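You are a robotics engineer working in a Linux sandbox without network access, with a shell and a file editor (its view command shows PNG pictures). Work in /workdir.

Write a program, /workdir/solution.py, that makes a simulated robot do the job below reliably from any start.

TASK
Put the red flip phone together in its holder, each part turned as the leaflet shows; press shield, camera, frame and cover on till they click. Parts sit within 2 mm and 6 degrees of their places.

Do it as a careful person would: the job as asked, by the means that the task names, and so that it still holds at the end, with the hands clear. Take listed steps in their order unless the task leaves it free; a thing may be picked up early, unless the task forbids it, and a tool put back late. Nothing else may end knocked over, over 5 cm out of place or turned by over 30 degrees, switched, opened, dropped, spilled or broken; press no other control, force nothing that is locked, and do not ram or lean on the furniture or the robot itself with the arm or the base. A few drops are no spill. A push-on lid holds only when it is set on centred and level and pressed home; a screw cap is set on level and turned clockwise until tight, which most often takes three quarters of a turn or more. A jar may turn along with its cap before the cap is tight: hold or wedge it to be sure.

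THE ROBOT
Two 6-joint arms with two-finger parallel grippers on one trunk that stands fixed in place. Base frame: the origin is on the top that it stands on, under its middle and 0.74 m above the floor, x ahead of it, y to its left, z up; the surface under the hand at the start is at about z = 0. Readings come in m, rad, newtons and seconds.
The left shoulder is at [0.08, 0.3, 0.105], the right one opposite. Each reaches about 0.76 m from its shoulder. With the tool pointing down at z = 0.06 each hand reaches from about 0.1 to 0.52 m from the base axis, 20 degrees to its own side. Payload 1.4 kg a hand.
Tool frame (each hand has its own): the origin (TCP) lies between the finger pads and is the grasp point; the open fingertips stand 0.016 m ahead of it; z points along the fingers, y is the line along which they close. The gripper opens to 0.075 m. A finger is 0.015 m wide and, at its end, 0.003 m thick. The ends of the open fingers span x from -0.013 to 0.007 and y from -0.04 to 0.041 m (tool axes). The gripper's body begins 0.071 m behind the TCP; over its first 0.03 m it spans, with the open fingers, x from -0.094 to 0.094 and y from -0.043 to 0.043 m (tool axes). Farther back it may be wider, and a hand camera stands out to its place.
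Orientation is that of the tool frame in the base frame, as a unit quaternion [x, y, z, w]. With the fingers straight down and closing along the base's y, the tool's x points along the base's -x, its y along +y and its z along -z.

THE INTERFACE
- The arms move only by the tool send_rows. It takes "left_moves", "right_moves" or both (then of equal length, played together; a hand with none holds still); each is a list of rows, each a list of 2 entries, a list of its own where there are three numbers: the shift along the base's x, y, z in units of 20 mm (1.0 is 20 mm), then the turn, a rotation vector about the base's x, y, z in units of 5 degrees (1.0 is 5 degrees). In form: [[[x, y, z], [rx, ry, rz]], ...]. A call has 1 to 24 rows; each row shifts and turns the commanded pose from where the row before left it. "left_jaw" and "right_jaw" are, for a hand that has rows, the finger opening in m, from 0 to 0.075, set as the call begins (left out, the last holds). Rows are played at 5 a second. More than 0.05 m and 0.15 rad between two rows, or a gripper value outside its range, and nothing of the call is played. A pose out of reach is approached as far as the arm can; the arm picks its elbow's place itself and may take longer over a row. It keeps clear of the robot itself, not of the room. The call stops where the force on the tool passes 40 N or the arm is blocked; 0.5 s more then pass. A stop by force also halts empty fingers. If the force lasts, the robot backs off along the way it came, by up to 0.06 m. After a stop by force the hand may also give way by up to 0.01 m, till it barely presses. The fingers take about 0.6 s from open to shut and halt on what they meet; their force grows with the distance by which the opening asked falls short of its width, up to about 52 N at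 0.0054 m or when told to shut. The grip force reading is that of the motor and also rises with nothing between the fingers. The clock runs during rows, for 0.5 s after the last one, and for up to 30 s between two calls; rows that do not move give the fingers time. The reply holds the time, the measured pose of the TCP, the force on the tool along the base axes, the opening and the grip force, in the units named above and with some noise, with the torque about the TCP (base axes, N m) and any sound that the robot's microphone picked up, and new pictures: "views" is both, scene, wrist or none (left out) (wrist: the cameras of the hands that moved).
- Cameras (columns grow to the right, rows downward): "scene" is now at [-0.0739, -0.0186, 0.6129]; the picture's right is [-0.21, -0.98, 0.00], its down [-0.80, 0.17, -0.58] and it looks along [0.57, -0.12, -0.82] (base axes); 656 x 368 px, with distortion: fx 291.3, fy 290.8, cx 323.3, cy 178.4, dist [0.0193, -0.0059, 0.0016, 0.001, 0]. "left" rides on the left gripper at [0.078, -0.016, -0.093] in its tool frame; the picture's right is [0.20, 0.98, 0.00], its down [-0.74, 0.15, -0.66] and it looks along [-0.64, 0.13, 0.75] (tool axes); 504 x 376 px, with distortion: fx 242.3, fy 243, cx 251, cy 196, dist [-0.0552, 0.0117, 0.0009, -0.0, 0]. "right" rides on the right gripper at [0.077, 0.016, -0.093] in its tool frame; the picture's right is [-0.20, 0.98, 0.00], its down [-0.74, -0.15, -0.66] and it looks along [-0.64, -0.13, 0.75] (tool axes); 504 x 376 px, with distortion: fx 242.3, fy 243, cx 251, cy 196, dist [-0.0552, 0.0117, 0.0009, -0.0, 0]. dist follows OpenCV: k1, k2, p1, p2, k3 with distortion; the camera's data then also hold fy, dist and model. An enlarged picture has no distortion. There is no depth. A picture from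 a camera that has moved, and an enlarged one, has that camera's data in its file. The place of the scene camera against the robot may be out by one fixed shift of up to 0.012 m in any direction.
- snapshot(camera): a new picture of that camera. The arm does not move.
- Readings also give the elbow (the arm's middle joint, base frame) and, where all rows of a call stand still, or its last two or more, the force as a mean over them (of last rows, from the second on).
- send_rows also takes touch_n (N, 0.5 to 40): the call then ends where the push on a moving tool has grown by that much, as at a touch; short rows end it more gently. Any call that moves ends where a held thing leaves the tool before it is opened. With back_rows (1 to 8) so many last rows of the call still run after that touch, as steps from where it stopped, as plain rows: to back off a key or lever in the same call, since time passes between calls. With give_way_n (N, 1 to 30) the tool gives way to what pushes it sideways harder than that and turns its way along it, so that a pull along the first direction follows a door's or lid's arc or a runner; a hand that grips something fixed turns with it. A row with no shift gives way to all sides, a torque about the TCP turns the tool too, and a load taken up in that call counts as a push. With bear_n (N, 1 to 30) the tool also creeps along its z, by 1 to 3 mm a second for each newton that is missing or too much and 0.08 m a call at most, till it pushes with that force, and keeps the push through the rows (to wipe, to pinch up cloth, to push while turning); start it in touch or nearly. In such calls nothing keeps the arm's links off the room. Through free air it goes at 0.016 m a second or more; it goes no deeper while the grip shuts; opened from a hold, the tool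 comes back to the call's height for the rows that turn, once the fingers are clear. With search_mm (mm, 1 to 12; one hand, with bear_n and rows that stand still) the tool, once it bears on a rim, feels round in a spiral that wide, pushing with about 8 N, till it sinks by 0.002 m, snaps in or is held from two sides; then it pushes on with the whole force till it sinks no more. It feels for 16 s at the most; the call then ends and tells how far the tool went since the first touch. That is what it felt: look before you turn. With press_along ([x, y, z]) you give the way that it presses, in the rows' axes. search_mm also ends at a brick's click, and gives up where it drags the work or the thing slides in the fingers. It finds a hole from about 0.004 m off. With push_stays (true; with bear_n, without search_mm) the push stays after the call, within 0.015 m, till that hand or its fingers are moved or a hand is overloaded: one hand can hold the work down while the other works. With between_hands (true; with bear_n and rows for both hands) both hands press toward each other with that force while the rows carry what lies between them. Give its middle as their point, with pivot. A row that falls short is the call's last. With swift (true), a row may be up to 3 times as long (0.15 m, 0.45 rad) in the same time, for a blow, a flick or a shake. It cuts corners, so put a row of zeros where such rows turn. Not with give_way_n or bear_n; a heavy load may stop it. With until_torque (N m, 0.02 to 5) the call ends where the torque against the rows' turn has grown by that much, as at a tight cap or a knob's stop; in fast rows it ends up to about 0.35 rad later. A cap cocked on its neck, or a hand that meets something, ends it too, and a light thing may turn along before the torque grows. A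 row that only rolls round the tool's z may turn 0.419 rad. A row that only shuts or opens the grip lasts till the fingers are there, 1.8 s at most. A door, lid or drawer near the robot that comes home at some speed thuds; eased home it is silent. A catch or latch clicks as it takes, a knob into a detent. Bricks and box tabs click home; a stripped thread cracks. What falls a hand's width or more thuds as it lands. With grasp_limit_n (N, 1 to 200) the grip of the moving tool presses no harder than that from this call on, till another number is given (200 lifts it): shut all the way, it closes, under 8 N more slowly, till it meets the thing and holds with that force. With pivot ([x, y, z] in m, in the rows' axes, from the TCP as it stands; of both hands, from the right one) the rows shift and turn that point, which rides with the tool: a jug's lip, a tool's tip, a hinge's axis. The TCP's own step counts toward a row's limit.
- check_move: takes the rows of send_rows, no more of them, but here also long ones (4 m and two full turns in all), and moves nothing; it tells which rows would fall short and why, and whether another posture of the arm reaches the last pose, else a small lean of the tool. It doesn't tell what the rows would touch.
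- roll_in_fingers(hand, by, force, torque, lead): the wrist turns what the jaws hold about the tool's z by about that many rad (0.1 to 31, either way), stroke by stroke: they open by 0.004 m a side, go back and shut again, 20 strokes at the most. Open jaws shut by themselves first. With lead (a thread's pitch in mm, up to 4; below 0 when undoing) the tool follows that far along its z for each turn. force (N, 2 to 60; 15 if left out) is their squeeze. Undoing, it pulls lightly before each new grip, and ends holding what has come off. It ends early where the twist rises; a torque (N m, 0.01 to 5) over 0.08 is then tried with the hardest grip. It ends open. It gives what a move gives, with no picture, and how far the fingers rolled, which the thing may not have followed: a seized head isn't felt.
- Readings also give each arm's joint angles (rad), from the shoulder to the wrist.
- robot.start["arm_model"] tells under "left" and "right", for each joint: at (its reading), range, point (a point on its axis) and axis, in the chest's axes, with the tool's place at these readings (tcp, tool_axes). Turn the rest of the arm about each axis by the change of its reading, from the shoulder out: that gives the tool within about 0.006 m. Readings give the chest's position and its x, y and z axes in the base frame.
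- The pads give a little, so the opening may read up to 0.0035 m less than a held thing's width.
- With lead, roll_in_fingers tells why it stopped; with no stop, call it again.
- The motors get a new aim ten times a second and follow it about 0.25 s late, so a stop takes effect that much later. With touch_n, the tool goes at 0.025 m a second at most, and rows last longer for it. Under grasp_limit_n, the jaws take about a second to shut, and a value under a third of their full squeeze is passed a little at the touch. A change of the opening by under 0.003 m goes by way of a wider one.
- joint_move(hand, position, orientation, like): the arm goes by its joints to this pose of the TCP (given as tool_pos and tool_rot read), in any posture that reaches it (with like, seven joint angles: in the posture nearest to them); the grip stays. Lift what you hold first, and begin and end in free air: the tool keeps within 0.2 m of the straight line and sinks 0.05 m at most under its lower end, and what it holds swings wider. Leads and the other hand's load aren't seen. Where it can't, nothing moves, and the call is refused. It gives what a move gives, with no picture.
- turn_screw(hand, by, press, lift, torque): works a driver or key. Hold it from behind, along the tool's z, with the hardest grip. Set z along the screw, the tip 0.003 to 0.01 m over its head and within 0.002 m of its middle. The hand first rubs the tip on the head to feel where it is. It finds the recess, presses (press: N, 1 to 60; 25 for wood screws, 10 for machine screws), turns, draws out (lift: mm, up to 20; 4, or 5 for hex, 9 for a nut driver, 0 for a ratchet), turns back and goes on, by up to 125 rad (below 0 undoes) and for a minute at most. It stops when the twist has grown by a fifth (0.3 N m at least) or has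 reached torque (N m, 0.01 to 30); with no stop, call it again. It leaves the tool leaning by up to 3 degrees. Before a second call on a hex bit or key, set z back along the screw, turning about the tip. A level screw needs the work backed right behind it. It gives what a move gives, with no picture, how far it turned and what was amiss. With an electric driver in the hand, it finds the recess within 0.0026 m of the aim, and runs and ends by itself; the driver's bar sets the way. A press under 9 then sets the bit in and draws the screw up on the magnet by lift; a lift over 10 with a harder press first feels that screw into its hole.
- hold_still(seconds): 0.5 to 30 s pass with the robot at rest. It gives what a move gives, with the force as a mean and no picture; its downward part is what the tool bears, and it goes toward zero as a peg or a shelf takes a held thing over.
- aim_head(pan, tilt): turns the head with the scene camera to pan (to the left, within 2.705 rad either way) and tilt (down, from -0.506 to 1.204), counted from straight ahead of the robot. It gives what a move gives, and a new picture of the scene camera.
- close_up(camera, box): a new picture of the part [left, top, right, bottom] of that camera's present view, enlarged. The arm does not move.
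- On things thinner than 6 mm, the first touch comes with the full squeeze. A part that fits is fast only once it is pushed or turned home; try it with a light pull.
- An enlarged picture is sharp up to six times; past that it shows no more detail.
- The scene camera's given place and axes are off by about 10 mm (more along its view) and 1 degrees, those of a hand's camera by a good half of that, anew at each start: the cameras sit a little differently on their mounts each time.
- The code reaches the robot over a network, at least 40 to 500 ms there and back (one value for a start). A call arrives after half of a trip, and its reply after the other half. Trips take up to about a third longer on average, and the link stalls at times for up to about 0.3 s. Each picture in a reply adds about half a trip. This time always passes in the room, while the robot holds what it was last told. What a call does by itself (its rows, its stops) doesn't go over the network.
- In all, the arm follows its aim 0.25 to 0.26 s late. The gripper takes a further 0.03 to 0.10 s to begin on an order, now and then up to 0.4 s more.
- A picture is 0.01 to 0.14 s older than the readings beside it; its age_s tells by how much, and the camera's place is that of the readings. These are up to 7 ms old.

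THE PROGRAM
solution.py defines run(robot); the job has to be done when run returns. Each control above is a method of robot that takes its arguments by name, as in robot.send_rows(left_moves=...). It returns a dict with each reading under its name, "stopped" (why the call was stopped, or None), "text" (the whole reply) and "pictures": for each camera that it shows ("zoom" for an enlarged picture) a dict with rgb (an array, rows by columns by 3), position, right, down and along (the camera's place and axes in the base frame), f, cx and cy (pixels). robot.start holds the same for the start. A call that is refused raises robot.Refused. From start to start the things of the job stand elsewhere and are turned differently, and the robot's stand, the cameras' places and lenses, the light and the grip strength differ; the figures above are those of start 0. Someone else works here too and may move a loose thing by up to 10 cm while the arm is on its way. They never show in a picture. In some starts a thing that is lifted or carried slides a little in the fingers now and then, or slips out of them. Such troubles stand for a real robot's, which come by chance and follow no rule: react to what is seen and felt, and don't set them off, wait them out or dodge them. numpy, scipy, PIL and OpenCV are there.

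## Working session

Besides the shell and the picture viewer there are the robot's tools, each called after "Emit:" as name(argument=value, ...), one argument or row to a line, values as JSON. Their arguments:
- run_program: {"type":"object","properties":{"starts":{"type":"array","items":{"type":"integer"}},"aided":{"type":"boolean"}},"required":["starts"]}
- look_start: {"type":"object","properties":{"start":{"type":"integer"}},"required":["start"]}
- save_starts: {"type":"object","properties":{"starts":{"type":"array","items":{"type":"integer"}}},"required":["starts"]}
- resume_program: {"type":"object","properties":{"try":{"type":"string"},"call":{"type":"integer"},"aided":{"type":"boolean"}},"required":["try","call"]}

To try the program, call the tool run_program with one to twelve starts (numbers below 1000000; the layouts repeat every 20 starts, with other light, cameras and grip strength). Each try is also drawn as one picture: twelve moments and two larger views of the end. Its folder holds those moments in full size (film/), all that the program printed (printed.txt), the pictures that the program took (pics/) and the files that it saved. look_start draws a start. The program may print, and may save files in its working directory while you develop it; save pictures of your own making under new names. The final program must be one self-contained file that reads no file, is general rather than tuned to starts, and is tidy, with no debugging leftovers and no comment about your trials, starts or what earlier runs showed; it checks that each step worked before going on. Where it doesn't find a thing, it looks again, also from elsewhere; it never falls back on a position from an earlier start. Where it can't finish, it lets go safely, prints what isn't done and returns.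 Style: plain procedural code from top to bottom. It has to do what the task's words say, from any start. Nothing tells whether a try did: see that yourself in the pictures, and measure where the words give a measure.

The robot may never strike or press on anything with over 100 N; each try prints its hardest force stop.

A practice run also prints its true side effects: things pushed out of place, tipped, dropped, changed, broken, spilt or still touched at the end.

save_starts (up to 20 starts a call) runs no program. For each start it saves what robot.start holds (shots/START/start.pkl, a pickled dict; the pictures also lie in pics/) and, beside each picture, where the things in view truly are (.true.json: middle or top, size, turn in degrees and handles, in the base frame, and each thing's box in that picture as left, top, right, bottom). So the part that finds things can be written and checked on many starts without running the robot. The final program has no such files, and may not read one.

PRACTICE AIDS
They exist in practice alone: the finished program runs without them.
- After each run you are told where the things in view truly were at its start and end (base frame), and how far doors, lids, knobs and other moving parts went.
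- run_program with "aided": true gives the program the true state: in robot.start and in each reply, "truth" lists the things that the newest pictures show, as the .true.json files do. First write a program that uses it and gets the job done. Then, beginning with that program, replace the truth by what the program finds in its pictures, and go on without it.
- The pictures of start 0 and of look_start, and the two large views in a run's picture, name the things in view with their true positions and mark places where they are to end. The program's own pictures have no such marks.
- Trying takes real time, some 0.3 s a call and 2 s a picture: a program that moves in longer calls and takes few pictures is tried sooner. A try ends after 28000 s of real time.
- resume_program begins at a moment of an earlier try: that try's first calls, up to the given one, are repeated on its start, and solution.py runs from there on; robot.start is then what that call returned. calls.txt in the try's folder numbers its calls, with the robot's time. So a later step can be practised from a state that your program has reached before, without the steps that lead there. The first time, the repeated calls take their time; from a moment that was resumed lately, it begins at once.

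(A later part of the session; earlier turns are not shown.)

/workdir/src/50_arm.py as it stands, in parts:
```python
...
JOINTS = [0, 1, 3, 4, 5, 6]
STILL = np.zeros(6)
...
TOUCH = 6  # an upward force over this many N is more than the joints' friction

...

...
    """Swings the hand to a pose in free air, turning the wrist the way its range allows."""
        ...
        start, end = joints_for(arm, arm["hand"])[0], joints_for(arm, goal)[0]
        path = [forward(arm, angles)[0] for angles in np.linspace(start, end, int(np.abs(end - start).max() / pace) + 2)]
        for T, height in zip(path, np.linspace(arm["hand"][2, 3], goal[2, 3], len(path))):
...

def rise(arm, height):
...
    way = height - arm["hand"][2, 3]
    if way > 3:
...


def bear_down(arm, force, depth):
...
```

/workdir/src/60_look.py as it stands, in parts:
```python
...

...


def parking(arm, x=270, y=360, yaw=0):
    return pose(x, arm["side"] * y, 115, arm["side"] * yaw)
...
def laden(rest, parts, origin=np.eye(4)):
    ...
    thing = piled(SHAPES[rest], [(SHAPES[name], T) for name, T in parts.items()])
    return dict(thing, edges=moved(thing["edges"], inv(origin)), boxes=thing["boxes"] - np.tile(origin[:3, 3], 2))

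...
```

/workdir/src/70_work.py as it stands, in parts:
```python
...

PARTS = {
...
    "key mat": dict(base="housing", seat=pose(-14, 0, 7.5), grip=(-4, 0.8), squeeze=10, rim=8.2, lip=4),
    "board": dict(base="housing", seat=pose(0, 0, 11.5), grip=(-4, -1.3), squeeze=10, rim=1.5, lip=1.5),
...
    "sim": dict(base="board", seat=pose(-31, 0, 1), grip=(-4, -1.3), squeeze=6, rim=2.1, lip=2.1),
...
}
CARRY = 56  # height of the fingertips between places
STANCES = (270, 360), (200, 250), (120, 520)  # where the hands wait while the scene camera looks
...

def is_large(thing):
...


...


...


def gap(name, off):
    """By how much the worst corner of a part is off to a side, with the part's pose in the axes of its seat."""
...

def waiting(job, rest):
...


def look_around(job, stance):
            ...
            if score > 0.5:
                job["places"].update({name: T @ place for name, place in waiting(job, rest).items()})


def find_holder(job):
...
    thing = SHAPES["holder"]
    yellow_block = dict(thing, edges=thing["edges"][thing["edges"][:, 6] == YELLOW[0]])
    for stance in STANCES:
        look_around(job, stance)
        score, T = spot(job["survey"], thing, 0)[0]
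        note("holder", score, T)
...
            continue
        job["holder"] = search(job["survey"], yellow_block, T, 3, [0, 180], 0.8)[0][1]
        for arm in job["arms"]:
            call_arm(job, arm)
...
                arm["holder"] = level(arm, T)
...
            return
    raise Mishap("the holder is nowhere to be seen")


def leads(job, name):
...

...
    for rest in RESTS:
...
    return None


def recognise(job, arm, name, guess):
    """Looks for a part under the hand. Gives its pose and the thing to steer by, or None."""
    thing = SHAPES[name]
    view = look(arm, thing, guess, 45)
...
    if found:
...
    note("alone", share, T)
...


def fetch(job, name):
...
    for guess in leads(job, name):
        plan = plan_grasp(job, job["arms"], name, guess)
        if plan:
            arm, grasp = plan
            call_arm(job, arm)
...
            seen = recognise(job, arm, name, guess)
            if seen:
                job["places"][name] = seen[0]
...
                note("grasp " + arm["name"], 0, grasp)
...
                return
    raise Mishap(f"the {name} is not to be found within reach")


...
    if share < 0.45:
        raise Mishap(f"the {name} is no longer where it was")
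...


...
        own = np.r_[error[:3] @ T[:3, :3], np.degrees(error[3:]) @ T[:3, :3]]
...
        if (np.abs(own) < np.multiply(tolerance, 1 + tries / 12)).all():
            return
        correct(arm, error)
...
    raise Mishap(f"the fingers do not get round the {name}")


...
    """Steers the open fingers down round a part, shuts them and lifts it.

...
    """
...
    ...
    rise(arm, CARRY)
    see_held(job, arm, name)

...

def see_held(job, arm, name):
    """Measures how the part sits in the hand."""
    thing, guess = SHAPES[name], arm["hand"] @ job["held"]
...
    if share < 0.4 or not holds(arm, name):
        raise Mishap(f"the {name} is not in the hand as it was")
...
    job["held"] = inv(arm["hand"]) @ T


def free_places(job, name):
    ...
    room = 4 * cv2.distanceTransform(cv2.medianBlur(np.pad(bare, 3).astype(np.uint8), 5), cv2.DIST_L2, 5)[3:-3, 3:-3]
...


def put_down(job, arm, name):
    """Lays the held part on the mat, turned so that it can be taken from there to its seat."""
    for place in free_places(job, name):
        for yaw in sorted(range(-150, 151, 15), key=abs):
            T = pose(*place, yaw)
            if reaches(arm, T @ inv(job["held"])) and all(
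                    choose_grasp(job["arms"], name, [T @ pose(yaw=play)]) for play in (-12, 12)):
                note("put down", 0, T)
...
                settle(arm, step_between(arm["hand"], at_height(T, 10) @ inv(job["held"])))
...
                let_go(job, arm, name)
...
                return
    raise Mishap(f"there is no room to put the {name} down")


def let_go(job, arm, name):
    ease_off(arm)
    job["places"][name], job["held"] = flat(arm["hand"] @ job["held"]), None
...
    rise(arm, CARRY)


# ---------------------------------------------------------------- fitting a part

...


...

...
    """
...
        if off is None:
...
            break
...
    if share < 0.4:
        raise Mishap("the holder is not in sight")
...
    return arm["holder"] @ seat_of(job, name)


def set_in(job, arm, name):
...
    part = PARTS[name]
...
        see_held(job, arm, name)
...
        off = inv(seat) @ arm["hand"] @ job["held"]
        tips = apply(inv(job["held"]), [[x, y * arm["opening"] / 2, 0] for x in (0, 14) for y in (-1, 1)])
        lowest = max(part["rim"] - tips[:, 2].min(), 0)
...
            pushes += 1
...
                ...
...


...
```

```bash
cd /workdir && diff -r tmp/src_ctx4 src | grep -c . && python3 - <<'E'
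import sys; sys.path.insert(0,'tmp'); from ed import *
sub('src/60_look.py','boxes=np.zeros((0, 6)))','boxes=thing["boxes"] - np.tile(origin[:3, 3], 2))')
sub('src/60_look.py','''def parking(''','''def along_sight(arm, T, point, normal):
    """A pose slid along the hand camera's line of sight into a plane. A small thing's size hardly tells its distance."""
    ray = T[:3, 3] - (arm["hand"] @ arm["eye"])[:3, 3]
    return shifted(T, ray * ((point - T[:3, 3]) @ normal) / (ray @ normal))


def parking(''')
f='src/70_work.py'
s=open(f).read()
a=s.index('PARTS = {'); b=s.index('CARRY = ')
s=s[:a]+'''PARTS = {
    "housing": dict(base="holder", seat=pose(0, 0, 10), grip=(-3, 3), squeeze=25, rim=0, lip=2),
    "key mat": dict(base="housing", seat=pose(-14, 0, 7.5), grip=(-4, 0.8), squeeze=10, rim=8.2, lip=4),
    "board": dict(base="housing", seat=pose(0, 0, 11.5), grip=(-4, -1.3), squeeze=10, rim=1.5, lip=1.5),
    "shield": dict(base="board", seat=pose(22, 6, 1), grip=(-4.5, 0.8), squeeze=12, rim=0, lip=1.4, press=-1),
    "camera": dict(base="board", seat=pose(40, -13, 1), grip=(-4, 2.1), squeeze=12, rim=2, lip=2, press=-1),
    "sim": dict(base="board", seat=pose(-31, 0, 1), grip=(-4, -1.3), squeeze=6, rim=2.1, lip=2.1),
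    "frame": dict(base="housing", seat=pose(0, 0, 11.5), grip=(0, 2.5), squeeze=25, rim=0, lip=1.5, press=10),
    "ringer": dict(base="frame", seat=pose(35.1, 9.6, 4.6), grip=(-3.5, 1.8), squeeze=12, rim=4.1, lip=4.1),
    "battery": dict(base="frame", seat=pose(-20.6, 0, 2.4), grip=(-4, 2.8), squeeze=15, rim=6.3, lip=6.3),
    "cover": dict(base="frame", seat=pose(0, 0, 6.7), grip=(-4, 0.6), squeeze=15, rim=0, lip=2.3, press=0),
}
'''+s[b:]
open(f,'w').write(s)
func(f,'is_large','''
def is_large(thing):
    """Whether one picture of the thing tells how far off it is and how it is tilted."""
    return max(thing["size"]) > 40
''')
func(f,'waiting','''
def waiting(job, rest):
    """The parts that belong on a rest and are not yet in the phone, with their poses on it."""
    return {name: pose(0, y, REST_HEIGHT) for name, y in RESTS[rest].items() if name not in job["seated"]}
''')
func('src/60_look.py','laid_out','')
sub(f,'{name: T @ laid_out(rest, name) for name in waiting(job, rest)}','{name: T @ place for name, place in waiting(job, rest).items()}')
func(f,'find_holder','''
def find_holder(job):
    """Finds the holder in a survey, and then with each hand's camera."""
    thing = SHAPES["holder"]
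    yellow_block = dict(thing, edges=thing["edges"][thing["edges"][:, 6] == YELLOW[0]])
    for stance in STANCES:
        look_around(job, stance)
        score, T = spot(job["survey"], thing, 0)[0]
        note("holder", score, T)
        if score < 0.5:
            continue
        job["holder"] = search(job["survey"], yellow_block, T, 3, [0, 180], 0.8)[0][1]
        for arm in job["arms"]:
            call_arm(job, arm)
            travel(arm, job["holder"] @ pose(10, 0, CARRY + 10))
            T, share, _ = sight(look(arm, thing, job["holder"], 45), thing, job["holder"], range(-8, 9, 2))
            note("holder " + arm["name"], share, T)
            if share > 0.5:
                arm["holder"] = level(arm, T)
        if all("holder" in arm for arm in job["arms"]):
            return
    raise Mishap("the holder is nowhere to be seen")
''')
func(f,'recognise','''
def on_its_rest(job, view, name, guess):
    """A part's pose, and the laden rest in the part's axes, if the view shows it lying there; else None."""
    for rest in RESTS:
        parts = waiting(job, rest)
        if name in parts:
            place = sight(view, laden(rest, parts, parts[name]), guess, range(-6, 7, 2))[0]
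            under = place @ inv(parts[name])
            outline_share = fit([view], SHAPES[rest], under, spread(0.1, 0.1, 0.1, 0.1), 0.7)[1]
            T, share, _ = track([view], SHAPES[name], place, spread(3, 0.003, 0.003, yaw_play(name)), turns_for(name, 12))
            note("on rest", share, inv(place) @ T, outline_share)
            if outline_share > 0.4 and share > 0.55:
                parts[name] = inv(under) @ T
                return T, laden(rest, parts, parts[name])
    return None


def recognise(job, arm, name, guess):
    """Looks for a part under the hand. Gives its pose and the thing to steer by, or None."""
    thing = SHAPES[name]
    view = look(arm, thing, guess, 45)
    found = on_its_rest(job, view, name, guess)
    if found:
        return level(arm, found[0]), found[1]
    T, share, _ = sight(view, thing, guess, turns_for(name, 18 if is_large(thing) else 48))
    note("alone", share, T)
    if share > 0.4:
        T, share, _ = track([look(arm, thing, T, 9)], thing, T, spread(5, 5, 10, yaw_play(name)), turns_for(name, 3))
        note("closer", share, T)
    return (T, thing) if share > 0.55 else None
''')
sub(f,'''def gap(name, off):''','''def yaw_play(name):
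    """By how many degrees a fit may turn a part: the round ringer keeps whatever turn it has."""
    return 0.01 if name == "ringer" else 6


def turns_for(name, limit):
    return [0] if name == "ringer" else range(-limit, limit + 1, 3)


def gap(name, off):''')
func(f,'fetch','''
def fetch(job, name):
    """Finds a part and picks it up. After a miss it takes hold elsewhere, with another opening."""
    length, width, _ = SHAPES[name]["size"]
    aside = (0, -0.2, 0.2)[job["misses"] % 3] * length * is_large(SHAPES[name])
    opening = width + (18, 10)[job["misses"] % 2]
    for guess in leads(job, name):
        plan = plan_grasp(job, job["arms"], name, guess)
        if plan:
            arm, grasp = plan
            call_arm(job, arm)
            travel(arm, at_height(flat(guess) @ grasp, CARRY), opening=75)
            seen = recognise(job, arm, name, guess)
            if seen:
                job["places"][name] = seen[0]
                better = choose_grasp([arm], name, [seen[0], job["holder"] @ seat_of(job, name)])
                if better and abs(yaw_of(grasp)) < 90:
                    grasp = better[1]
                note("grasp " + arm["name"], 0, grasp)
                job["misses"] += 1
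                send(arm, [STILL], opening)
                pick_up(job, arm, name, *seen, pose(aside) @ grasp)
                job["misses"] -= 1
                return
    raise Mishap(f"the {name} is not to be found within reach")
''')
func(f,'pick_up','''
def see_lying(arm, name, T, ground):
    """Measures a part anew that lies under the hand, together with its ground."""
    thing, alone = SHAPES[name], ground is SHAPES[name]
    view = look(arm, thing, T, 12 if alone or is_large(thing) else 30)
    T, share, _ = track([view], ground, T, spread(5, 5, 1, min(2, yaw_play(name)) if alone else 2))
    if share < 0.45:
        raise Mishap(f"the {name} is no longer where it was")
    return T if alone else level(arm, T)


def steer(job, arm, name, ground, goal, tolerance, bias):
    """Brings the hand to a pose in a lying part's axes, or as far down toward it as it gets."""
    for tries in range(14):
        T = job["places"][name]
        error = step_between(arm["hand"], T @ goal)
        note("pick", goal[2, 3], error, arm=arm)
        own = np.r_[error[:3] @ T[:3, :3], np.degrees(error[3:]) @ T[:3, :3]]
        if arm["push"] > TOUCH and tries > 1:
            own[2] = max(own[2], 0)
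        if (np.abs(own) < np.multiply(tolerance, 1 + tries / 12)).all():
            return
        correct(arm, error)
        job["places"][name] = shifted(see_lying(arm, name, shifted(T, -bias), ground), bias)
    raise Mishap(f"the fingers do not get round the {name}")


def pick_up(job, arm, name, T, ground, grasp):
    """Steers the open fingers down round a part, shuts them and lifts it.

    Beside a small part that lies alone they first feel for the ground. They sink by about 1 mm as they shut.
    """
    _, width, height = SHAPES[name]["size"]
    bias = np.zeros(3)
    steer(job, arm, name, ground, pose(z=height + 7) @ grasp, [3, 2.5, 4, 2, 2, 3], bias)
    if not is_large(ground):
        steer(job, arm, name, ground, at_height(grasp, 2), [2.5, 2, 1.5, 2, 2, 3], bias)
        gone = bear_down(arm, TOUCH, 9)
        T = see_lying(arm, name, job["places"][name], ground)
        if arm["push"] >= TOUCH:
            bias = (along_sight(arm, T, arm["hand"][:3, 3], T[:3, 2]) - T)[:3, 3]
            bias *= np.linalg.norm(bias) < 5
        note("bias", gone, np.r_[bias, 0, 0, 0], arm=arm)
        settle(arm, upward(gone))
        job["places"][name] = shifted(see_lying(arm, name, T, ground), bias)
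    steer(job, arm, name, ground, pose(z=0.9) @ grasp, [1.5, 1.2, 0.5, 0.7, 1, 1.5], bias)
    before = arm["hand"]
    send(arm, [STILL] * 5, width - 5, grasp_limit_n=PARTS[name]["squeeze"])
    held = inv(arm["hand"]) @ job["places"][name]
    note("shut", arm["opening"], inv(held), step_between(before, arm["hand"])[2], arm=arm)
    if not holds(arm, name):
        raise Mishap(f"the fingers have not shut on the {name}")
    job["held"], arm["clicked"] = shifted(held, (0, -held[1, 3], 0)), False
    rise(arm, CARRY)
    see_held(job, arm, name)
''')
sub(f,'def pick_up(job, arm, name, T, ground, grasp):','def pick_up(job, arm, name, ground, grasp):')
sub(f,'pick_up(job, arm, name, *seen, pose(aside) @ grasp)','pick_up(job, arm, name, seen[1], pose(aside) @ grasp)')
func(f,'see_held','''
def see_held(job, arm, name):
    """Measures how the part sits in the hand."""
    thing, guess = SHAPES[name], arm["hand"] @ job["held"]
    T, share, _ = track([look(arm, thing, guess, 7)], thing, guess, spread(1, 3, 6, yaw_play(name)), turns_for(name, 3))
    note("raw", share, inv(T) @ arm["hand"], arm["opening"])
    if share < 0.4 or not holds(arm, name):
        raise Mishap(f"the {name} is not in the hand as it was")
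    if not is_large(thing):
        T = along_sight(arm, T, guess[:3, 3], guess[:3, 0])
        note("held", share, inv(T) @ arm["hand"])
    job["held"] = inv(arm["hand"]) @ T
''')
func(f,'put_down','''
def put_down(job, arm, name):
    """Lays the held part on the mat, turned so that it can be taken from there to its seat."""
    for place in free_places(job, name):
        for yaw in sorted(range(-150, 151, 15), key=abs):
            T = pose(*place, yaw)
            if reaches(arm, T @ inv(job["held"])) and all(
                    choose_grasp(job["arms"], name, [T @ pose(yaw=play)]) for play in (-12, 12)):
                note("put down", 0, T)
                job["shunned"].append(place)
                travel(arm, at_height(T @ inv(job["held"]), CARRY), pace=GENTLE)
                settle(arm, step_between(arm["hand"], at_height(T, 10) @ inv(job["held"])))
                bear_down(arm, TOUCH + 2, 28)
                let_go(job, arm, name)
                job["shunned"].pop()
                return
    raise Mishap(f"there is no room to put the {name} down")
''')
sub(f,'''    merit = (np.minimum(room, 85) - 0.05 * np.linalg.norm(grid - shown[:3, 3], axis=2))[::4, ::4]
    return grid[::4, ::4].reshape(-1, 3)[np.argsort(-merit.ravel())[:150]] + origin[:3, 3] - shown[:3, 3]''',
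'''    merit = np.minimum(room, 85) - 0.05 * np.linalg.norm(grid - shown[:3, 3], axis=2)
    for centre, radius in [(arm["points"][0], 195) for arm in job["arms"]] + [(place, 50) for place in job["shunned"]]:
        merit[np.linalg.norm((grid - centre)[..., :2], axis=2) < radius] = -np.inf
    best = np.argsort(-merit[::4, ::4].ravel())[:150]
    return grid[::4, ::4].reshape(-1, 3)[best] + origin[:3, 3] - shown[:3, 3]''')
func(f,'let_go','''
def let_go(job, arm, name):
    ease_off(arm)
    job["places"][name], job["held"] = flat(arm["hand"] @ job["held"]), None
    send(arm, [STILL] * 3, SHAPES[name]["size"][1] + 6)
    rise(arm, CARRY)
''')
func(f,'assembly','''
def assembly(job, name, off):
    """The holder with the parts seated so far. A part that lies loose in it, off its seat, only hides what is under it."""
    parts = [(SHAPES[other], T) for other, T in job["seated"].items() if other != "holder"]
    if off is not None:
        size = np.add(SHAPES[name]["size"], [2, 2, 1])
        parts.append((make_thing(size, [np.zeros((0, 11))], [box(0, 0, *size)]), seat_of(job, name) @ off))
    return dict(piled(SHAPES["holder"], parts), play=[0.3] + [0.08] * (len(job["seated"]) - 1))
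''')
func(f,'see_phone','''
def see_phone(job, arm, name, off=None):
    """Measures the holder against the hand and the seated parts against the holder. Gives the pose of a part's seat.

    That part is in the hand, or lies at a pose off its seat.
    """
    thing, results = assembly(job, name, off), []
    for margin in (10, 30):
        view = look(arm, SHAPES["holder"], arm["holder"], margin)
        if off is None:
            view = without(view, SHAPES[name], arm["hand"] @ job["held"])
        results.append(sight(view, thing, arm["holder"], range(-8, 9, 2)) if results else
                       track([view], thing, arm["holder"], spread(5, 5, 1, 2)))
        if results[-1][1] > 0.55:
            break
    T, share, slides = max(results, key=lambda result: result[1])
    if share < 0.4:
        raise Mishap("the holder is not in sight")
    slides = [pose(x, y, 0, np.degrees(turn)) for x, y, turn in slides]
    arm["holder"] = level(arm, T) @ slides[0]
    for other, slide in zip(job["seated"], slides):
        job["seated"][other] = inv(slides[0]) @ slide @ job["seated"][other]
    return arm["holder"] @ seat_of(job, name)
''')
func(f,'set_in','''
def set_in(job, arm, name):
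    """Carries the held part over its seat, lowers it again and again till it has landed true, and lets go."""
    part = PARTS[name]
    travel(arm, at_height(arm["holder"] @ seat_of(job, name) @ inv(job["held"]), CARRY), pace=GENTLE)
    landings = pushes = 0
    for tries in range(32):
        see_held(job, arm, name)
        seat = see_phone(job, arm, name)
        off = inv(seat) @ arm["hand"] @ job["held"]
        tips = apply(inv(job["held"]), [[x, y * arm["opening"] / 2, 0] for x in (0, 14) for y in (-1, 1)])
        lowest = max(part["rim"] - tips[:, 2].min(), 0)
        height, error = off[2, 3], gap(name, off)
        note("set", lowest, off, error, arm=arm)
        sunk = height < part["lip"] - 1.1 and error < 1.2
        true = lowest - 2.3 < height < max(lowest, part["lip"]) + 0.8 and error < 0.3 + 0.025 * landings
        may_sink = lowest < part["lip"] - 1.2 and pushes < 3
        if arm["clicked"] or (sunk and "press" not in part) or ((true or sunk) and not may_sink):
            return let_go(job, arm, name)
        if may_sink and (sunk or height < part["lip"] + 1.5 and error < 0.55):
            gone = bear_down(arm, 15, 9) if "press" in part else bear_down(arm, TOUCH, 4)
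            pushes += 1
            off = inv(see_phone(job, arm, name)) @ arm["hand"] @ job["held"]
            note("pushed", gone, off, gap(name, off), arm=arm)
            if arm["clicked"] or off[2, 3] < part["lip"] - 1.1 and gap(name, off) < 1.2 and "press" not in part:
                return let_go(job, arm, name)
            settle(arm, upward(gone))
            continue
        near = tries > 0 and error < 3 and tilt_of(off) < 1.5 + 0.2 * tries and height < 18
        landings += near
        correct(arm, step_between(arm["hand"], seat @ pose(z=lowest - 1.2 if near else 13) @ inv(job["held"])))
    raise Mishap(f"the {name} does not come to its seat")
''')
func(f,'inspect','''
def inspect(job, arm, name):
    """Looks at a part in the phone from two sides. Gives its pose in the axes of its seat, or None."""
    thing, views = SHAPES[name], []
    for yaw in (-60, 0):
        travel(arm, at_height(arm["holder"] @ seat_of(job, name) @ pose(yaw=arm["side"] * yaw), CARRY), opening=75)
        seat = see_phone(job, arm, name, np.eye(4))
        view = look(arm, thing, seat, 12)
        rigid = dict(assembly(job, name, np.eye(4)), play=[])
        holder = fit([view], rigid, arm["holder"], spread(0.2, 0.2, 0.05, 0.05), 1)[0]
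        views.append(dict(view, camera=inv(holder @ seat_of(job, name)) @ view["camera"]))
    off, share, _ = track(views, thing, np.eye(4), spread(5, 5, 8, yaw_play(name)), turns_for(name, 12))
    note("result", share, off, gap(name, off))
    return off if share > 0.45 else None
''')
func(f,'touch_down','''
def touch_down(job, arm, name, off, x):
    """Brings the shut fingertips to just over a part in the phone, at this x on it."""
    point = apply(off, [x, 0, SHAPES[name]["size"][2]])
    seat = arm["holder"] @ seat_of(job, name)
    send(arm, [STILL] * 2, opening=1)
    height, tolerance = 9, 3 if is_large(SHAPES[name]) else 1.2
    for tries in range(10):
        goal = shifted(within_reach(arm, seat @ pose(*point + [0, 0, 25], 0, -15)), (0, 0, height - 25))
        error = step_between(arm["hand"], goal)
        note("touch", height, error, arm=arm)
        aside = np.abs(error[:2]).max()
        if height < 9 and aside < tolerance + 0.1 * tries and error[2] > -2.5 or arm["clicked"]:
            return
        if height == 9 and aside < 3 and error[2] > -6:
            height, error = 1.5, error + upward(-7.5)
        correct(arm, error)
        seat = see_phone(job, arm, name, off)
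    raise Mishap(f"the fingertips do not get onto the {name}")
''')
func(f,'nudge','''
def nudge(job, arm, name, off):
    """Slides a part that has caught on a rim toward its seat, with a light touch on its worse end."""
    ends = np.array([[-0.2, 0, 0], [0.2, 0, 0]]) * SHAPES[name]["size"][0] * is_large(SHAPES[name])
    ways = ends - apply(off, ends)
    worse = np.argmax(np.abs(ways[:, 1]))
    touch_down(job, arm, name, off, PARTS[name]["press"] if name == "frame" else ends[worse, 0])
    way = ways[worse, :2] + np.clip(12 * ways[worse, :2], -6, 6)
    note("nudge", 0, np.r_[way, 0, 0, 0, 0], arm=arm)
    before = arm["hand"]
    if not arm["clicked"]:
        send(arm, [STILL] * 4 + straight(np.r_[arm["holder"][:3, :2] @ way, 0, 0, 0], 1), bear_n=3, press_along=[0, 0, -1])
    note("slid", 0, step_between(before, arm["hand"]), arm=arm)
    rise(arm, CARRY)
''')
func(f,'press','''
def press(job, arm, name, off):
    touch_down(job, arm, name, off, PARTS[name]["press"])
    if not arm["clicked"]:
        bear_down(arm, 30, 28)
    note("press", arm["clicked"], inv(arm["holder"] @ seat_of(job, name)) @ arm["hand"], arm=arm)
    rise(arm, CARRY + 10)
''')
func(f,'bed_in','''
def bed_in(job, arm, name):
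    """Gets a part that lies in the phone fully into its seat. Tells whether that could be done."""
    clicks, pressed = "press" in PARTS[name], False
    for tries in range(7):
        off = inspect(job, arm, name)
        if off is None and not (clicks and arm["clicked"]):
            break
        off = np.eye(4) if off is None else off
        job["places"][name] = arm["holder"] @ seat_of(job, name) @ off
        highest = apply(off, SHAPES[name]["corners"][::2])[:, 2].max()
        inside = gap(name, off) < 1.3 and highest < 0.9
        if arm["clicked"] if clicks else inside:
            job["seated"][name] = seat_of(job, name) @ at_height(flat(off), 0)
            return True
        if gap(name, off) > 7 or tries == 6:
            break
        pressed = clicks and not pressed and gap(name, off) < 1.6
        (press if pressed else nudge)(job, arm, name, off)
    return False
''')
func(f,'recover','''
def recover(job, name):
    """After a mishap: notes whether the part is still held, and gets the hand clear."""
    arm = job["arm"]
    send(arm, [STILL] * 2)
    if job["held"] is not None and not holds(arm, name):
        job["places"][name], job["held"] = at_height(flat(arm["hand"] @ job["held"]), 10), None
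    if job["held"] is None and arm["opening"] > 3:
        send(arm, [STILL] * 2, max(arm["opening"], SHAPES[name]["size"][1] + 6))
    rise(arm, CARRY)
''')
func(f,'fit_part','''
def fit_part(job, name):
    job["misses"], upset = 0, False
    for _ in range(20):
        try:
            (recover if upset else advance)(job, name)
            upset = False
        except (Mishap, job["robot"].Refused) as trouble:
            print(f"{name}: {trouble}")
            upset = not upset
        if name in job["seated"]:
            return
    raise Mishap(f"the {name} could not be fitted")
''')
func(f,'prepare','''
def prepare(robot):
    arms = [make_arm(robot, name) for name in ("left", "right")]
    job = {"robot": robot, "arms": arms, "arm": arms[0], "held": None, "places": {}, "shunned": [],
           "seated": {"holder": np.eye(4)}}
    for arm in arms:
        find_fingertips(arm)
    find_holder(job)
    return job
''')
f='src/50_arm.py'
sub(f,'def travel(arm, goal, **options):','def travel(arm, goal, pace=BRISK, **options):')
sub(f,'.max() / 0.09) + 2)]','.max() / pace) + 2)]')
sub(f,'STILL = np.zeros(6)\n','STILL = np.zeros(6)\nBRISK, GENTLE = 0.09, 0.05  # rad a row for the fastest joint\n')
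func(f,'rise','''
def rise(arm, height):
    """Lifts the fingertips to a height, gently at first, and leans them if the wrist needs it."""
    way = height - arm["hand"][2, 3]
    if way > 3:
        rest = step_between(arm["hand"], within_reach(arm, shifted(arm["hand"], (0, 0, way + 3)))) - upward(min(way, 10))
        send(arm, straight(upward(min(way, 10)), 4) + straight(rest, 12) + [STILL])
''')
E
./build.sh dev/rec.py dev/e9.py && python3 -m pyflakes solution.py 2>&1 | head; grep -n "work_jaws\|laid_out\|\"force\"\|layers" src/*.py; grep -n -A3 "^def ease_off" src/50_arm.py; tail -n 3 src/50_arm.py; head -n 3 src/60_look.py
```

```text
101
python3.13: No module named pyflakes
src/40_vision.py:102:    Gives the pose, the share of its visible edge points that agree, and how far its layers have slid.
163:def ease_off(arm):
164-    for _ in range(8):
165-        if arm["push"] > TOUCH:
166-            send(arm, straight(upward(1 + (arm["push"] - TOUCH) / 2), 1.5))
    for _ in range(8):
        if arm["push"] > TOUCH:
            send(arm, straight(upward(1 + (arm["push"] - TOUCH) / 2), 1.5))
# ---------------------------------------------------------------- looking
```

```bash
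cd /workdir && python3 - <<'E'
import sys; sys.path.insert(0,'tmp'); from ed import *
sub('src/70_work.py','''    job["misses"], upset = 0, False
''','''    job["misses"], upset = 0, False
    for arm in job["arms"]:
        arm["clicked"] = False
''')
s=open('src/50_arm.py').read(); open('src/50_arm.py','w').write(s.rstrip('\n')+'\n\n\n')
E
./build.sh dev/rec.py dev/e9.py
```

```text
(no output)
```

Emit:
run_program(
  starts=[2,9,15,21,23,24,28,30,36,39],
)

```text
start 2: the program ran to its end; ended at 839 s after 446 calls; force stops 0; side effects: none; picture: runs/023_start2/film.png
truly, at the start (base frame, m): flip phone housing middle [0.188, -0.167, 0.007], turned 79.0 degrees; key mat middle [0.232, 0.091, 0.015], turned -118.0 degrees; circuit board middle [0.27, 0.161, 0.015], turned -118.0 degrees; sim card middle [0.365, -0.264, 0.013], turned -90.0 degrees; ringer middle [0.365, -0.314, 0.015], turned -90.0 degrees; flat battery middle [0.365, -0.373, 0.016], turned -90.0 degrees; shield can middle [0.365, -0.171, 0.014], turned -90.0 degrees; camera module middle [0.365, -0.219, 0.016], turned -90.0 degrees; middle frame middle [0.236, -0.424, 0.005], turned 66.0 degrees; battery cover middle [0.309, 0.235, 0.015], turned -118.0 degrees; narrow parts rest middle [0.365, -0.275, 0.007], turned -90.0 degrees; case hood middle [0.31, 0.465, 0.04], turned -90.0 degrees; wide parts rest middle [0.27, 0.161, 0.007], turned -118.0 degrees; usb board middle [0.36, 0.575, 0.02], turned -90.0 degrees; board rest middle [0.36, 0.575, 0.007], turned -90.0 degrees; leaflet middle [0.518, -0.004, 0.133], turned -88.0 degrees
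truly, at the end (base frame, m): flip phone housing middle [0.273, -0.07, 0.017], turned -90.0 degrees; circuit board middle [0.271, -0.07, 0.024], turned -90.0 degrees; sim card middle [0.24, -0.071, 0.023], turned -90.0 degrees; ringer middle [0.365, -0.314, 0.015], turned -90.0 degrees; flat battery middle [0.366, -0.372, 0.016], turned -93.0 degrees; shield can middle [0.293, -0.064, 0.024], turned -90.0 degrees; camera module middle [0.311, -0.083, 0.026], turned -92.0 degrees; middle frame middle [0.426, -0.363, 0.014], turned -27.0 degrees; battery cover middle [0.309, 0.235, 0.015], turned -118.0 degrees; narrow parts rest middle [0.365, -0.275, 0.007], turned -90.0 degrees; case hood middle [0.31, 0.465, 0.04], turned -90.0 degrees; wide parts rest middle [0.27, 0.161, 0.007], turned -118.0 degrees; contact plate middle [0.25, 0.585, 0.007], turned -90.0 degrees; usb board middle [0.36, 0.575, 0.02], turned -90.0 degrees; board rest middle [0.36, 0.575, 0.007], turned -90.0 degrees; leaflet middle [0.518, -0.004, 0.133], turned -88.0 degrees
frame: the arm fell short
frame: the arm fell short
frame: the arm fell short
frame: the arm fell short
frame: the arm fell short
frame: the arm fell short
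frame: the arm fell short
frame: the arm fell short
frame: the arm fell short
frame: the arm fell short
frame: the arm fell short
frame: the arm fell short
frame: the arm fell short
frame: the arm fell short
frame: the arm fell short
frame: the arm fell short
frame: the arm fell short
FAILED frame

start 9: the program ran to its end; ended at 1263 s after 836 calls; force stops 0; side effects: none; picture: runs/023_start9/film.png
truly, at the start (base frame, m): flip phone housing middle [0.228, -0.077, 0.007], turned -72.0 degrees; key mat middle [0.368, 0.145, 0.015], turned -64.0 degrees; circuit board middle [0.332, 0.217, 0.015], turned -64.0 degrees; sim card middle [0.434, -0.24, 0.013], turned -100.0 degrees; ringer middle [0.425, -0.289, 0.015], turned -100.0 degrees; flat battery middle [0.414, -0.347, 0.016], turned -100.0 degrees; shield can middle [0.451, -0.148, 0.014], turned -100.0 degrees; camera module middle [0.442, -0.195, 0.016], turned -100.0 degrees; middle frame middle [0.249, -0.214, 0.005], turned -104.0 degrees; battery cover middle [0.295, 0.292, 0.015], turned -64.0 degrees; narrow parts rest middle [0.432, -0.25, 0.007], turned -100.0 degrees; wide parts rest middle [0.332, 0.217, 0.007], turned -64.0 degrees; case hood middle [0.41, 0.515, 0.04], turned -90.0 degrees; leaflet middle [0.617, -0.047, 0.133], turned -90.0 degrees; contact plate middle [0.35, 0.635, 0.007], turned -90.0 degrees
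truly, at the end (base frame, m): flip phone housing middle [0.373, -0.02, 0.017], turned -90.0 degrees; key mat middle [0.356, -0.021, 0.02], turned -90.0 degrees; circuit board middle [0.37, -0.02, 0.024], turned -89.0 degrees; camera module middle [0.41, -0.033, 0.026], turned -91.0 degrees; middle frame middle [0.37, -0.02, 0.026], turned -90.0 degrees; battery cover middle [0.37, -0.02, 0.03], turned -90.0 degrees; wide parts rest middle [0.332, 0.217, 0.007], turned -64.0 degrees; case hood middle [0.41, 0.515, 0.04], turned -90.0 degrees; narrow parts rest middle [0.432, -0.25, 0.007], turned -100.0 degrees; contact plate middle [0.35, 0.635, 0.007], turned -90.0 degrees; usb board middle [0.46, 0.625, 0.02], turned -90.0 degrees; board rest middle [0.46, 0.625, 0.007], turned -90.0 degrees
all done

start 15: the program ran to its end; ended at 510 s after 348 calls; force stops 0; side effects: fp camera is still touched; picture: runs/023_start15/film.png
truly, at the start (base frame, m): flip phone housing middle [0.297, -0.131, 0.007], turned 100.0 degrees; key mat middle [0.365, 0.23, 0.015], turned -101.0 degrees; circuit board middle [0.381, 0.309, 0.015], turned -101.0 degrees; sim card middle [0.466, -0.099, 0.013], turned -89.0 degrees; ringer middle [0.466, -0.149, 0.015], turned -89.0 degrees; flat battery middle [0.466, -0.208, 0.016], turned -89.0 degrees; shield can middle [0.465, -0.006, 0.014], turned -89.0 degrees; camera module middle [0.465, -0.054, 0.016], turned -89.0 degrees; middle frame middle [0.188, 0.012, 0.005], turned -60.0 degrees; battery cover middle [0.397, 0.391, 0.015], turned -101.0 degrees; wide parts rest middle [0.381, 0.309, 0.007], turned -101.0 degrees; narrow parts rest middle [0.466, -0.11, 0.007], turned -89.0 degrees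; leaflet middle [0.616, 0.143, 0.133], turned -88.0 degrees; case hood middle [0.41, 0.615, 0.04], turned -90.0 degrees; usb board middle [0.46, 0.725, 0.02], turned -90.0 degrees
truly, at the end (base frame, m): flip phone housing middle [0.373, 0.08, 0.017], turned -90.0 degrees; key mat middle [0.357, 0.081, 0.02], turned -90.0 degrees; circuit board middle [0.371, 0.08, 0.024], turned -90.0 degrees; sim card middle [0.466, -0.099, 0.013], turned -89.0 degrees; ringer middle [0.466, -0.149, 0.015], turned -89.0 degrees; flat battery middle [0.466, -0.208, 0.016], turned -89.0 degrees; shield can middle [0.393, 0.086, 0.024], turned -91.0 degrees; camera module middle [0.413, 0.071, 0.055], turned -89.0 degrees; middle frame middle [0.188, 0.012, 0.005], turned -60.0 degrees; battery cover middle [0.397, 0.391, 0.015], turned -101.0 degrees; wide parts rest middle [0.381, 0.309, 0.007], turned -101.0 degrees; narrow parts rest middle [0.466, -0.11, 0.007], turned -89.0 degrees; leaflet middle [0.616, 0.143, 0.133], turned -88.0 degrees; case hood middle [0.41, 0.615, 0.04], turned -90.0 degrees; usb board middle [0.46, 0.725, 0.02], turned -90.0 degrees; board rest middle [0.46, 0.725, 0.007], turned -90.0 degrees
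camera: the arm fell short
camera: the arm fell short
camera: the arm fell short
camera: the arm fell short
camera: the arm fell short
camera: the arm fell short
camera: the arm fell short
camera: the arm fell short
camera: the arm fell short
camera: the arm fell short
FAILED camera

start 21: the program ran to its end; ended at 1155 s after 734 calls; force stops 0; side effects: none; picture: runs/023_start21/film.png
truly, at the start (base frame, m): flip phone housing middle [0.225, 0.014, 0.007], turned 30.0 degrees; key mat middle [0.322, 0.178, 0.015], turned -63.0 degrees; circuit board middle [0.285, 0.25, 0.015], turned -63.0 degrees; sim card middle [0.405, -0.15, 0.013], turned -101.0 degrees; ringer middle [0.395, -0.199, 0.015], turned -101.0 degrees; flat battery middle [0.385, -0.257, 0.016], turned -101.0 degrees; shield can middle [0.422, -0.059, 0.014], turned -101.0 degrees; camera module middle [0.413, -0.106, 0.016], turned -101.0 degrees; middle frame middle [0.175, -0.183, 0.005], turned 122.0 degrees; battery cover middle [0.246, 0.324, 0.015], turned -63.0 degrees; wide parts rest middle [0.285, 0.25, 0.007], turned -63.0 degrees; narrow parts rest middle [0.403, -0.161, 0.007], turned -101.0 degrees; case hood middle [0.41, 0.565, 0.04], turned -90.0 degrees; leaflet middle [0.616, -0.029, 0.133], turned -92.0 degrees; contact plate middle [0.35, 0.685, 0.007], turned -90.0 degrees
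truly, at the end (base frame, m): flip phone housing middle [0.373, 0.03, 0.017], turned -90.0 degrees; key mat middle [0.356, 0.03, 0.02], turned -90.0 degrees; circuit board middle [0.371, 0.03, 0.024], turned -90.0 degrees; camera module middle [0.411, 0.017, 0.026], turned -90.0 degrees; middle frame middle [0.37, 0.03, 0.026], turned -90.0 degrees; battery cover middle [0.37, 0.03, 0.03], turned -90.0 degrees; wide parts rest middle [0.285, 0.25, 0.007], turned -63.0 degrees; case hood middle [0.41, 0.565, 0.04], turned -90.0 degrees; narrow parts rest middle [0.403, -0.161, 0.007], turned -101.0 degrees; usb board middle [0.46, 0.675, 0.02], turned -90.0 degrees; board rest middle [0.46, 0.675, 0.007], turned -90.0 degrees
key mat: stopped in row 10 (left hand): the held thing left the tool; the commanded pose i
key mat: the fingers have not shut on the key mat
cover: stopped in row 6 (left hand): the held thing left the tool; the commanded pose is n
cover: the cover is not in the hand as it was
all done

start 23: the program ran to its end; ended at 675 s after 429 calls; force stops 0; side effects: fp speaker is still touched; picture: runs/023_start23/film.png
truly, at the start (base frame, m): flip phone housing middle [0.189, -0.069, 0.007], turned 79.0 degrees; key mat middle [0.383, 0.133, 0.015], turned -104.0 degrees; circuit board middle [0.402, 0.211, 0.015], turned -104.0 degrees; sim card middle [0.465, -0.214, 0.013], turned -90.0 degrees; ringer middle [0.465, -0.264, 0.015], turned -90.0 degrees; flat battery middle [0.465, -0.323, 0.016], turned -90.0 degrees; shield can middle [0.465, -0.121, 0.014], turned -90.0 degrees; camera module middle [0.465, -0.169, 0.016], turned -90.0 degrees; middle frame middle [0.335, -0.169, 0.005], turned -67.0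 degrees; battery cover middle [0.422, 0.293, 0.015], turned -104.0 degrees; wide parts rest middle [0.402, 0.211, 0.007], turned -104.0 degrees; narrow parts rest middle [0.465, -0.225, 0.007], turned -90.0 degrees; case hood middle [0.41, 0.515, 0.04], turned -90.0 degrees; leaflet middle [0.624, -0.023, 0.133], turned -91.0 degrees; contact plate middle [0.35, 0.635, 0.007], turned -90.0 degrees
truly, at the end (base frame, m): flip phone housing middle [0.373, -0.02, 0.017], turned -90.0 degrees; key mat middle [0.356, -0.019, 0.02], turned -90.0 degrees; circuit board middle [0.37, -0.02, 0.024], turned -90.0 degrees; sim card middle [0.338, -0.019, 0.023], turned -89.0 degrees; ringer middle [0.403, -0.013, 0.05], turned -89.0 degrees; flat battery middle [0.465, -0.323, 0.016], turned -90.0 degrees; camera module middle [0.41, -0.033, 0.026], turned -90.0 degrees; middle frame middle [0.37, -0.02, 0.026], turned -90.0 degrees; battery cover middle [0.422, 0.293, 0.015], turned -104.0 degrees; leaflet middle [0.624, -0.023, 0.133], turned -91.0 degrees; case hood middle [0.41, 0.515, 0.04], turned -90.0 degrees; wide parts rest middle [0.402, 0.211, 0.007], turned -104.0 degrees; narrow parts rest middle [0.465, -0.225, 0.007], turned -90.0 degrees; contact plate middle [0.35, 0.635, 0.007], turned -90.0 degrees; usb board middle [0.46, 0.625, 0.02], turned -90.0 degrees; board rest middle [0.46, 0.625, 0.007], turned -90.0 degrees
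ringer: the arm fell short
ringer: the arm fell short
ringer: the arm fell short
ringer: the arm fell short
ringer: the arm fell short
ringer: the arm fell short
ringer: the arm fell short
ringer: the arm fell short
ringer: the arm fell short
ringer: the arm fell short
FAILED ringer

start 24: the program ran to its end; ended at 1028 s after 670 calls; force stops 0; side effects: none; picture: runs/023_start24/film.png
truly, at the start (base frame, m): flip phone housing middle [0.223, -0.001, 0.007], turned 9.0 degrees; key mat middle [0.401, 0.201, 0.015], turned -72.0 degrees; circuit board middle [0.376, 0.277, 0.015], turned -72.0 degrees; sim card middle [0.436, -0.149, 0.013], turned -106.0 degrees; ringer middle [0.422, -0.197, 0.015], turned -106.0 degrees; flat battery middle [0.406, -0.254, 0.016], turned -106.0 degrees; shield can middle [0.462, -0.06, 0.014], turned -106.0 degrees; camera module middle [0.448, -0.106, 0.016], turned -106.0 degrees; middle frame middle [0.246, -0.309, 0.005], turned 22.0 degrees; battery cover middle [0.35, 0.357, 0.015], turned -72.0 degrees; wide parts rest middle [0.376, 0.277, 0.007], turned -72.0 degrees; narrow parts rest middle [0.433, -0.16, 0.007], turned -106.0 degrees; case hood middle [0.41, 0.565, 0.04], turned -90.0 degrees; leaflet middle [0.616, 0.0, 0.133], turned -92.0 degrees; board rest middle [0.46, 0.675, 0.007], turned -90.0 degrees; contact plate middle [0.35, 0.685, 0.007], turned -90.0 degrees
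truly, at the end (base frame, m): flip phone housing middle [0.373, 0.03, 0.017], turned -90.0 degrees; key mat middle [0.356, 0.029, 0.02], turned -90.0 degrees; circuit board middle [0.37, 0.029, 0.024], turned -90.0 degrees; camera module middle [0.41, 0.016, 0.026], turned -91.0 degrees; middle frame middle [0.37, 0.03, 0.026], turned -90.0 degrees; battery cover middle [0.37, 0.03, 0.03], turned -89.0 degrees; wide parts rest middle [0.376, 0.277, 0.007], turned -72.0 degrees; case hood middle [0.41, 0.565, 0.04], turned -90.0 degrees; narrow parts rest middle [0.433, -0.16, 0.007], turned -106.0 degrees; usb board middle [0.46, 0.675, 0.02], turned -90.0 degrees; board rest middle [0.46, 0.675, 0.007], turned -90.0 degrees
camera: the arm fell short
camera: the arm fell short
camera: the arm fell short
camera: the arm fell short
camera: the arm fell short
camera: the arm fell short
camera: the arm fell short
camera: the arm fell short
all done

start 28: the program ran to its end; ended at 1228 s after 870 calls; force stops 0; side effects: fp frame is still touched; picture: runs/023_start28/film.png
truly, at the start (base frame, m): flip phone housing middle [0.224, -0.007, 0.007], turned -28.0 degrees; key mat middle [0.226, 0.202, 0.015], turned -123.0 degrees; circuit board middle [0.269, 0.269, 0.015], turned -123.0 degrees; sim card middle [0.409, -0.127, 0.013], turned -110.0 degrees; ringer middle [0.392, -0.173, 0.015], turned -110.0 degrees; flat battery middle [0.372, -0.229, 0.016], turned -110.0 degrees; shield can middle [0.441, -0.039, 0.014], turned -110.0 degrees; camera module middle [0.424, -0.084, 0.016], turned -110.0 degrees; middle frame middle [0.258, -0.23, 0.005], turned 63.0 degrees; battery cover middle [0.315, 0.34, 0.015], turned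 -123.0 degrees; wide parts rest middle [0.269, 0.269, 0.007], turned -123.0 degrees; narrow parts rest middle [0.405, -0.137, 0.007], turned -110.0 degrees; leaflet middle [0.615, 0.11, 0.133], turned -89.0 degrees; case hood middle [0.41, 0.615, 0.04], turned -90.0 degrees
truly, at the end (base frame, m): flip phone housing middle [0.381, 0.081, 0.049], turned -92.0 degrees; circuit board middle [0.378, 0.081, 0.056], turned -92.0 degrees; sim card middle [0.347, 0.082, 0.053], turned -93.0 degrees; ringer middle [0.392, -0.173, 0.015], turned -110.0 degrees; flat battery middle [0.372, -0.229, 0.016], turned -110.0 degrees; camera module middle [0.417, 0.067, 0.061], turned -98.0 degrees; middle frame middle [0.378, 0.081, 0.058], turned -91.0 degrees; battery cover middle [0.315, 0.34, 0.015], turned -123.0 degrees; leaflet middle [0.615, 0.11, 0.133], turned -89.0 degrees; narrow parts rest middle [0.405, -0.137, 0.007], turned -110.0 degrees; wide parts rest middle [0.269, 0.269, 0.007], turned -123.0 degrees
camera: the arm fell short
frame: the arm fell short
frame: the arm fell short
frame: the arm fell short
frame: the arm fell short
frame: the arm fell short
frame: the arm fell short
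frame: the arm fell short
frame: the arm fell short
frame: the arm fell short
frame: the arm fell short
frame: the arm fell short
FAILED frame

start 30: the program ran to its end; ended at 2800 s after 1641 calls; force stops 0; side effects: fp frame is still touched; fp cover is still touched; picture: runs/023_start30/film.png
truly, at the start (base frame, m): flip phone housing middle [0.192, -0.162, 0.007], turned 34.0 degrees; key mat middle [0.298, 0.168, 0.015], turned -63.0 degrees; circuit board middle [0.262, 0.239, 0.015], turned -63.0 degrees; sim card middle [0.362, -0.153, 0.013], turned -83.0 degrees; ringer middle [0.369, -0.202, 0.015], turned -83.0 degrees; flat battery middle [0.376, -0.261, 0.016], turned -83.0 degrees; shield can middle [0.351, -0.061, 0.014], turned -83.0 degrees; middle frame middle [0.393, -0.355, 0.005], turned 112.0 degrees; battery cover middle [0.223, 0.314, 0.015], turned -63.0 degrees; narrow parts rest middle [0.364, -0.164, 0.007], turned -83.0 degrees; wide parts rest middle [0.262, 0.239, 0.007], turned -63.0 degrees; case hood middle [0.31, 0.565, 0.04], turned -90.0 degrees; leaflet middle [0.529, 0.03, 0.133], turned -90.0 degrees; usb board middle [0.36, 0.675, 0.02], turned -90.0 degrees; board rest middle [0.36, 0.675, 0.007], turned -90.0 degrees; contact plate middle [0.25, 0.685, 0.007], turned -90.0 degrees
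truly, at the end (base frame, m): flip phone housing middle [0.28, 0.028, 0.045], turned -90.0 degrees; camera module middle [0.316, 0.017, 0.059], turned -94.0 degrees; battery cover middle [0.276, 0.03, 0.058], turned -90.0 degrees; narrow parts rest middle [0.364, -0.164, 0.007], turned -83.0 degrees; wide parts rest middle [0.262, 0.239, 0.007], turned -63.0 degrees; leaflet middle [0.529, 0.03, 0.133], turned -90.0 degrees
cover: the arm fell short
cover: the arm fell short
cover: the arm fell short
cover: the arm fell short
cover: the arm fell short
cover: the arm fell short
cover: the arm fell short
cover: the arm fell short
cover: the arm fell short
cover: the arm fell short
FAILED cover

start 36: the program ran to its end; ended at 590 s after 385 calls; force stops 0; side effects: fp camera is still touched; picture: runs/023_start36/film.png
truly, at the start (base frame, m): flip phone housing middle [0.465, -0.303, 0.007], turned 94.0 degrees; key mat middle [0.288, 0.212, 0.015], turned -69.0 degrees; circuit board middle [0.259, 0.287, 0.015], turned -69.0 degrees; sim card middle [0.389, -0.104, 0.013], turned -95.0 degrees; ringer middle [0.385, -0.154, 0.015], turned -95.0 degrees; flat battery middle [0.379, -0.213, 0.016], turned -95.0 degrees; shield can middle [0.398, -0.012, 0.014], turned -95.0 degrees; middle frame middle [0.206, -0.039, 0.005], turned -159.0 degrees; battery cover middle [0.229, 0.365, 0.015], turned -69.0 degrees; wide parts rest middle [0.259, 0.287, 0.007], turned -69.0 degrees; narrow parts rest middle [0.388, -0.115, 0.007], turned -95.0 degrees; leaflet middle [0.579, 0.08, 0.133], turned -90.0 degrees; case hood middle [0.36, 0.615, 0.04], turned -90.0 degrees; usb board middle [0.41, 0.725, 0.02], turned -90.0 degrees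; board rest middle [0.41, 0.725, 0.007], turned -90.0 degrees
truly, at the end (base frame, m): flip phone housing middle [0.323, 0.08, 0.017], turned -90.0 degrees; circuit board middle [0.32, 0.08, 0.024], turned -90.0 degrees; sim card middle [0.389, -0.104, 0.013], turned -95.0 degrees; ringer middle [0.385, -0.154, 0.015], turned -95.0 degrees; flat battery middle [0.379, -0.213, 0.016], turned -95.0 degrees; shield can middle [0.342, 0.086, 0.025], turned -92.0 degrees; camera module middle [0.361, 0.069, 0.044], turned -92.0 degrees; middle frame middle [0.206, -0.039, 0.005], turned -159.0 degrees; battery cover middle [0.229, 0.365, 0.015], turned -69.0 degrees; wide parts rest middle [0.259, 0.287, 0.007], turned -69.0 degrees; narrow parts rest middle [0.388, -0.115, 0.007], turned -95.0 degrees; leaflet middle [0.579, 0.08, 0.133], turned -90.0 degrees; case hood middle [0.36, 0.615, 0.04], turned -90.0 degrees
camera: the arm fell short
camera: the arm fell short
camera: the arm fell short
camera: the arm fell short
camera: the arm fell short
camera: the arm fell short
camera: the arm fell short
camera: the arm fell short
camera: the arm fell short
camera: the arm fell short
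camera: the arm fell short
camera: the arm fell short
camera: the arm fell short
FAILED camera

start 39: the program ran to its end; ended at 1439 s after 795 calls; force stops 0; side effects: none; picture: runs/023_start39/film.png
truly, at the start (base frame, m): flip phone housing middle [0.265, -0.316, 0.007], turned 76.0 degrees; key mat middle [0.272, 0.093, 0.015], turned -72.0 degrees; circuit board middle [0.247, 0.169, 0.015], turned -72.0 degrees; sim card middle [0.414, -0.256, 0.013], turned -90.0 degrees; ringer middle [0.414, -0.306, 0.015], turned -90.0 degrees; flat battery middle [0.415, -0.365, 0.016], turned -90.0 degrees; shield can middle [0.413, -0.163, 0.014], turned -90.0 degrees; camera module middle [0.414, -0.211, 0.016], turned -90.0 degrees; middle frame middle [0.228, -0.189, 0.005], turned -176.0 degrees; battery cover middle [0.222, 0.249, 0.015], turned -72.0 degrees; narrow parts rest middle [0.414, -0.267, 0.007], turned -90.0 degrees; case hood middle [0.36, 0.465, 0.04], turned -90.0 degrees; wide parts rest middle [0.247, 0.169, 0.007], turned -72.0 degrees; leaflet middle [0.571, -0.058, 0.133], turned -89.0 degrees; usb board middle [0.41, 0.575, 0.02], turned -90.0 degrees; board rest middle [0.41, 0.575, 0.007], turned -90.0 degrees
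truly, at the end (base frame, m): flip phone housing middle [0.328, -0.077, 0.021], turned -97.0 degrees; camera module middle [0.362, -0.094, 0.032], turned -98.0 degrees; middle frame middle [0.325, -0.076, 0.03], turned -98.0 degrees; battery cover middle [0.325, -0.075, 0.034], turned -98.0 degrees; case hood middle [0.36, 0.465, 0.04], turned -90.0 degrees; narrow parts rest middle [0.414, -0.267, 0.007], turned -90.0 degrees; wide parts rest middle [0.247, 0.169, 0.007], turned -72.0 degrees; contact plate middle [0.3, 0.585, 0.007], turned -90.0 degrees; usb board middle [0.41, 0.575, 0.02], turned -90.0 degrees; board rest middle [0.41, 0.575, 0.007], turned -90.0 degrees; leaflet middle [0.571, -0.058, 0.133], turned -89.0 degrees
board: stopped in row 8 (left hand): the held thing left the tool; the commanded pose is n
board: the board is not in the hand as it was
sim: stopped in row 4 (right hand): the held thing left the tool; the commanded pose is no
ringer: the fingers have not shut on the ringer
all done
```

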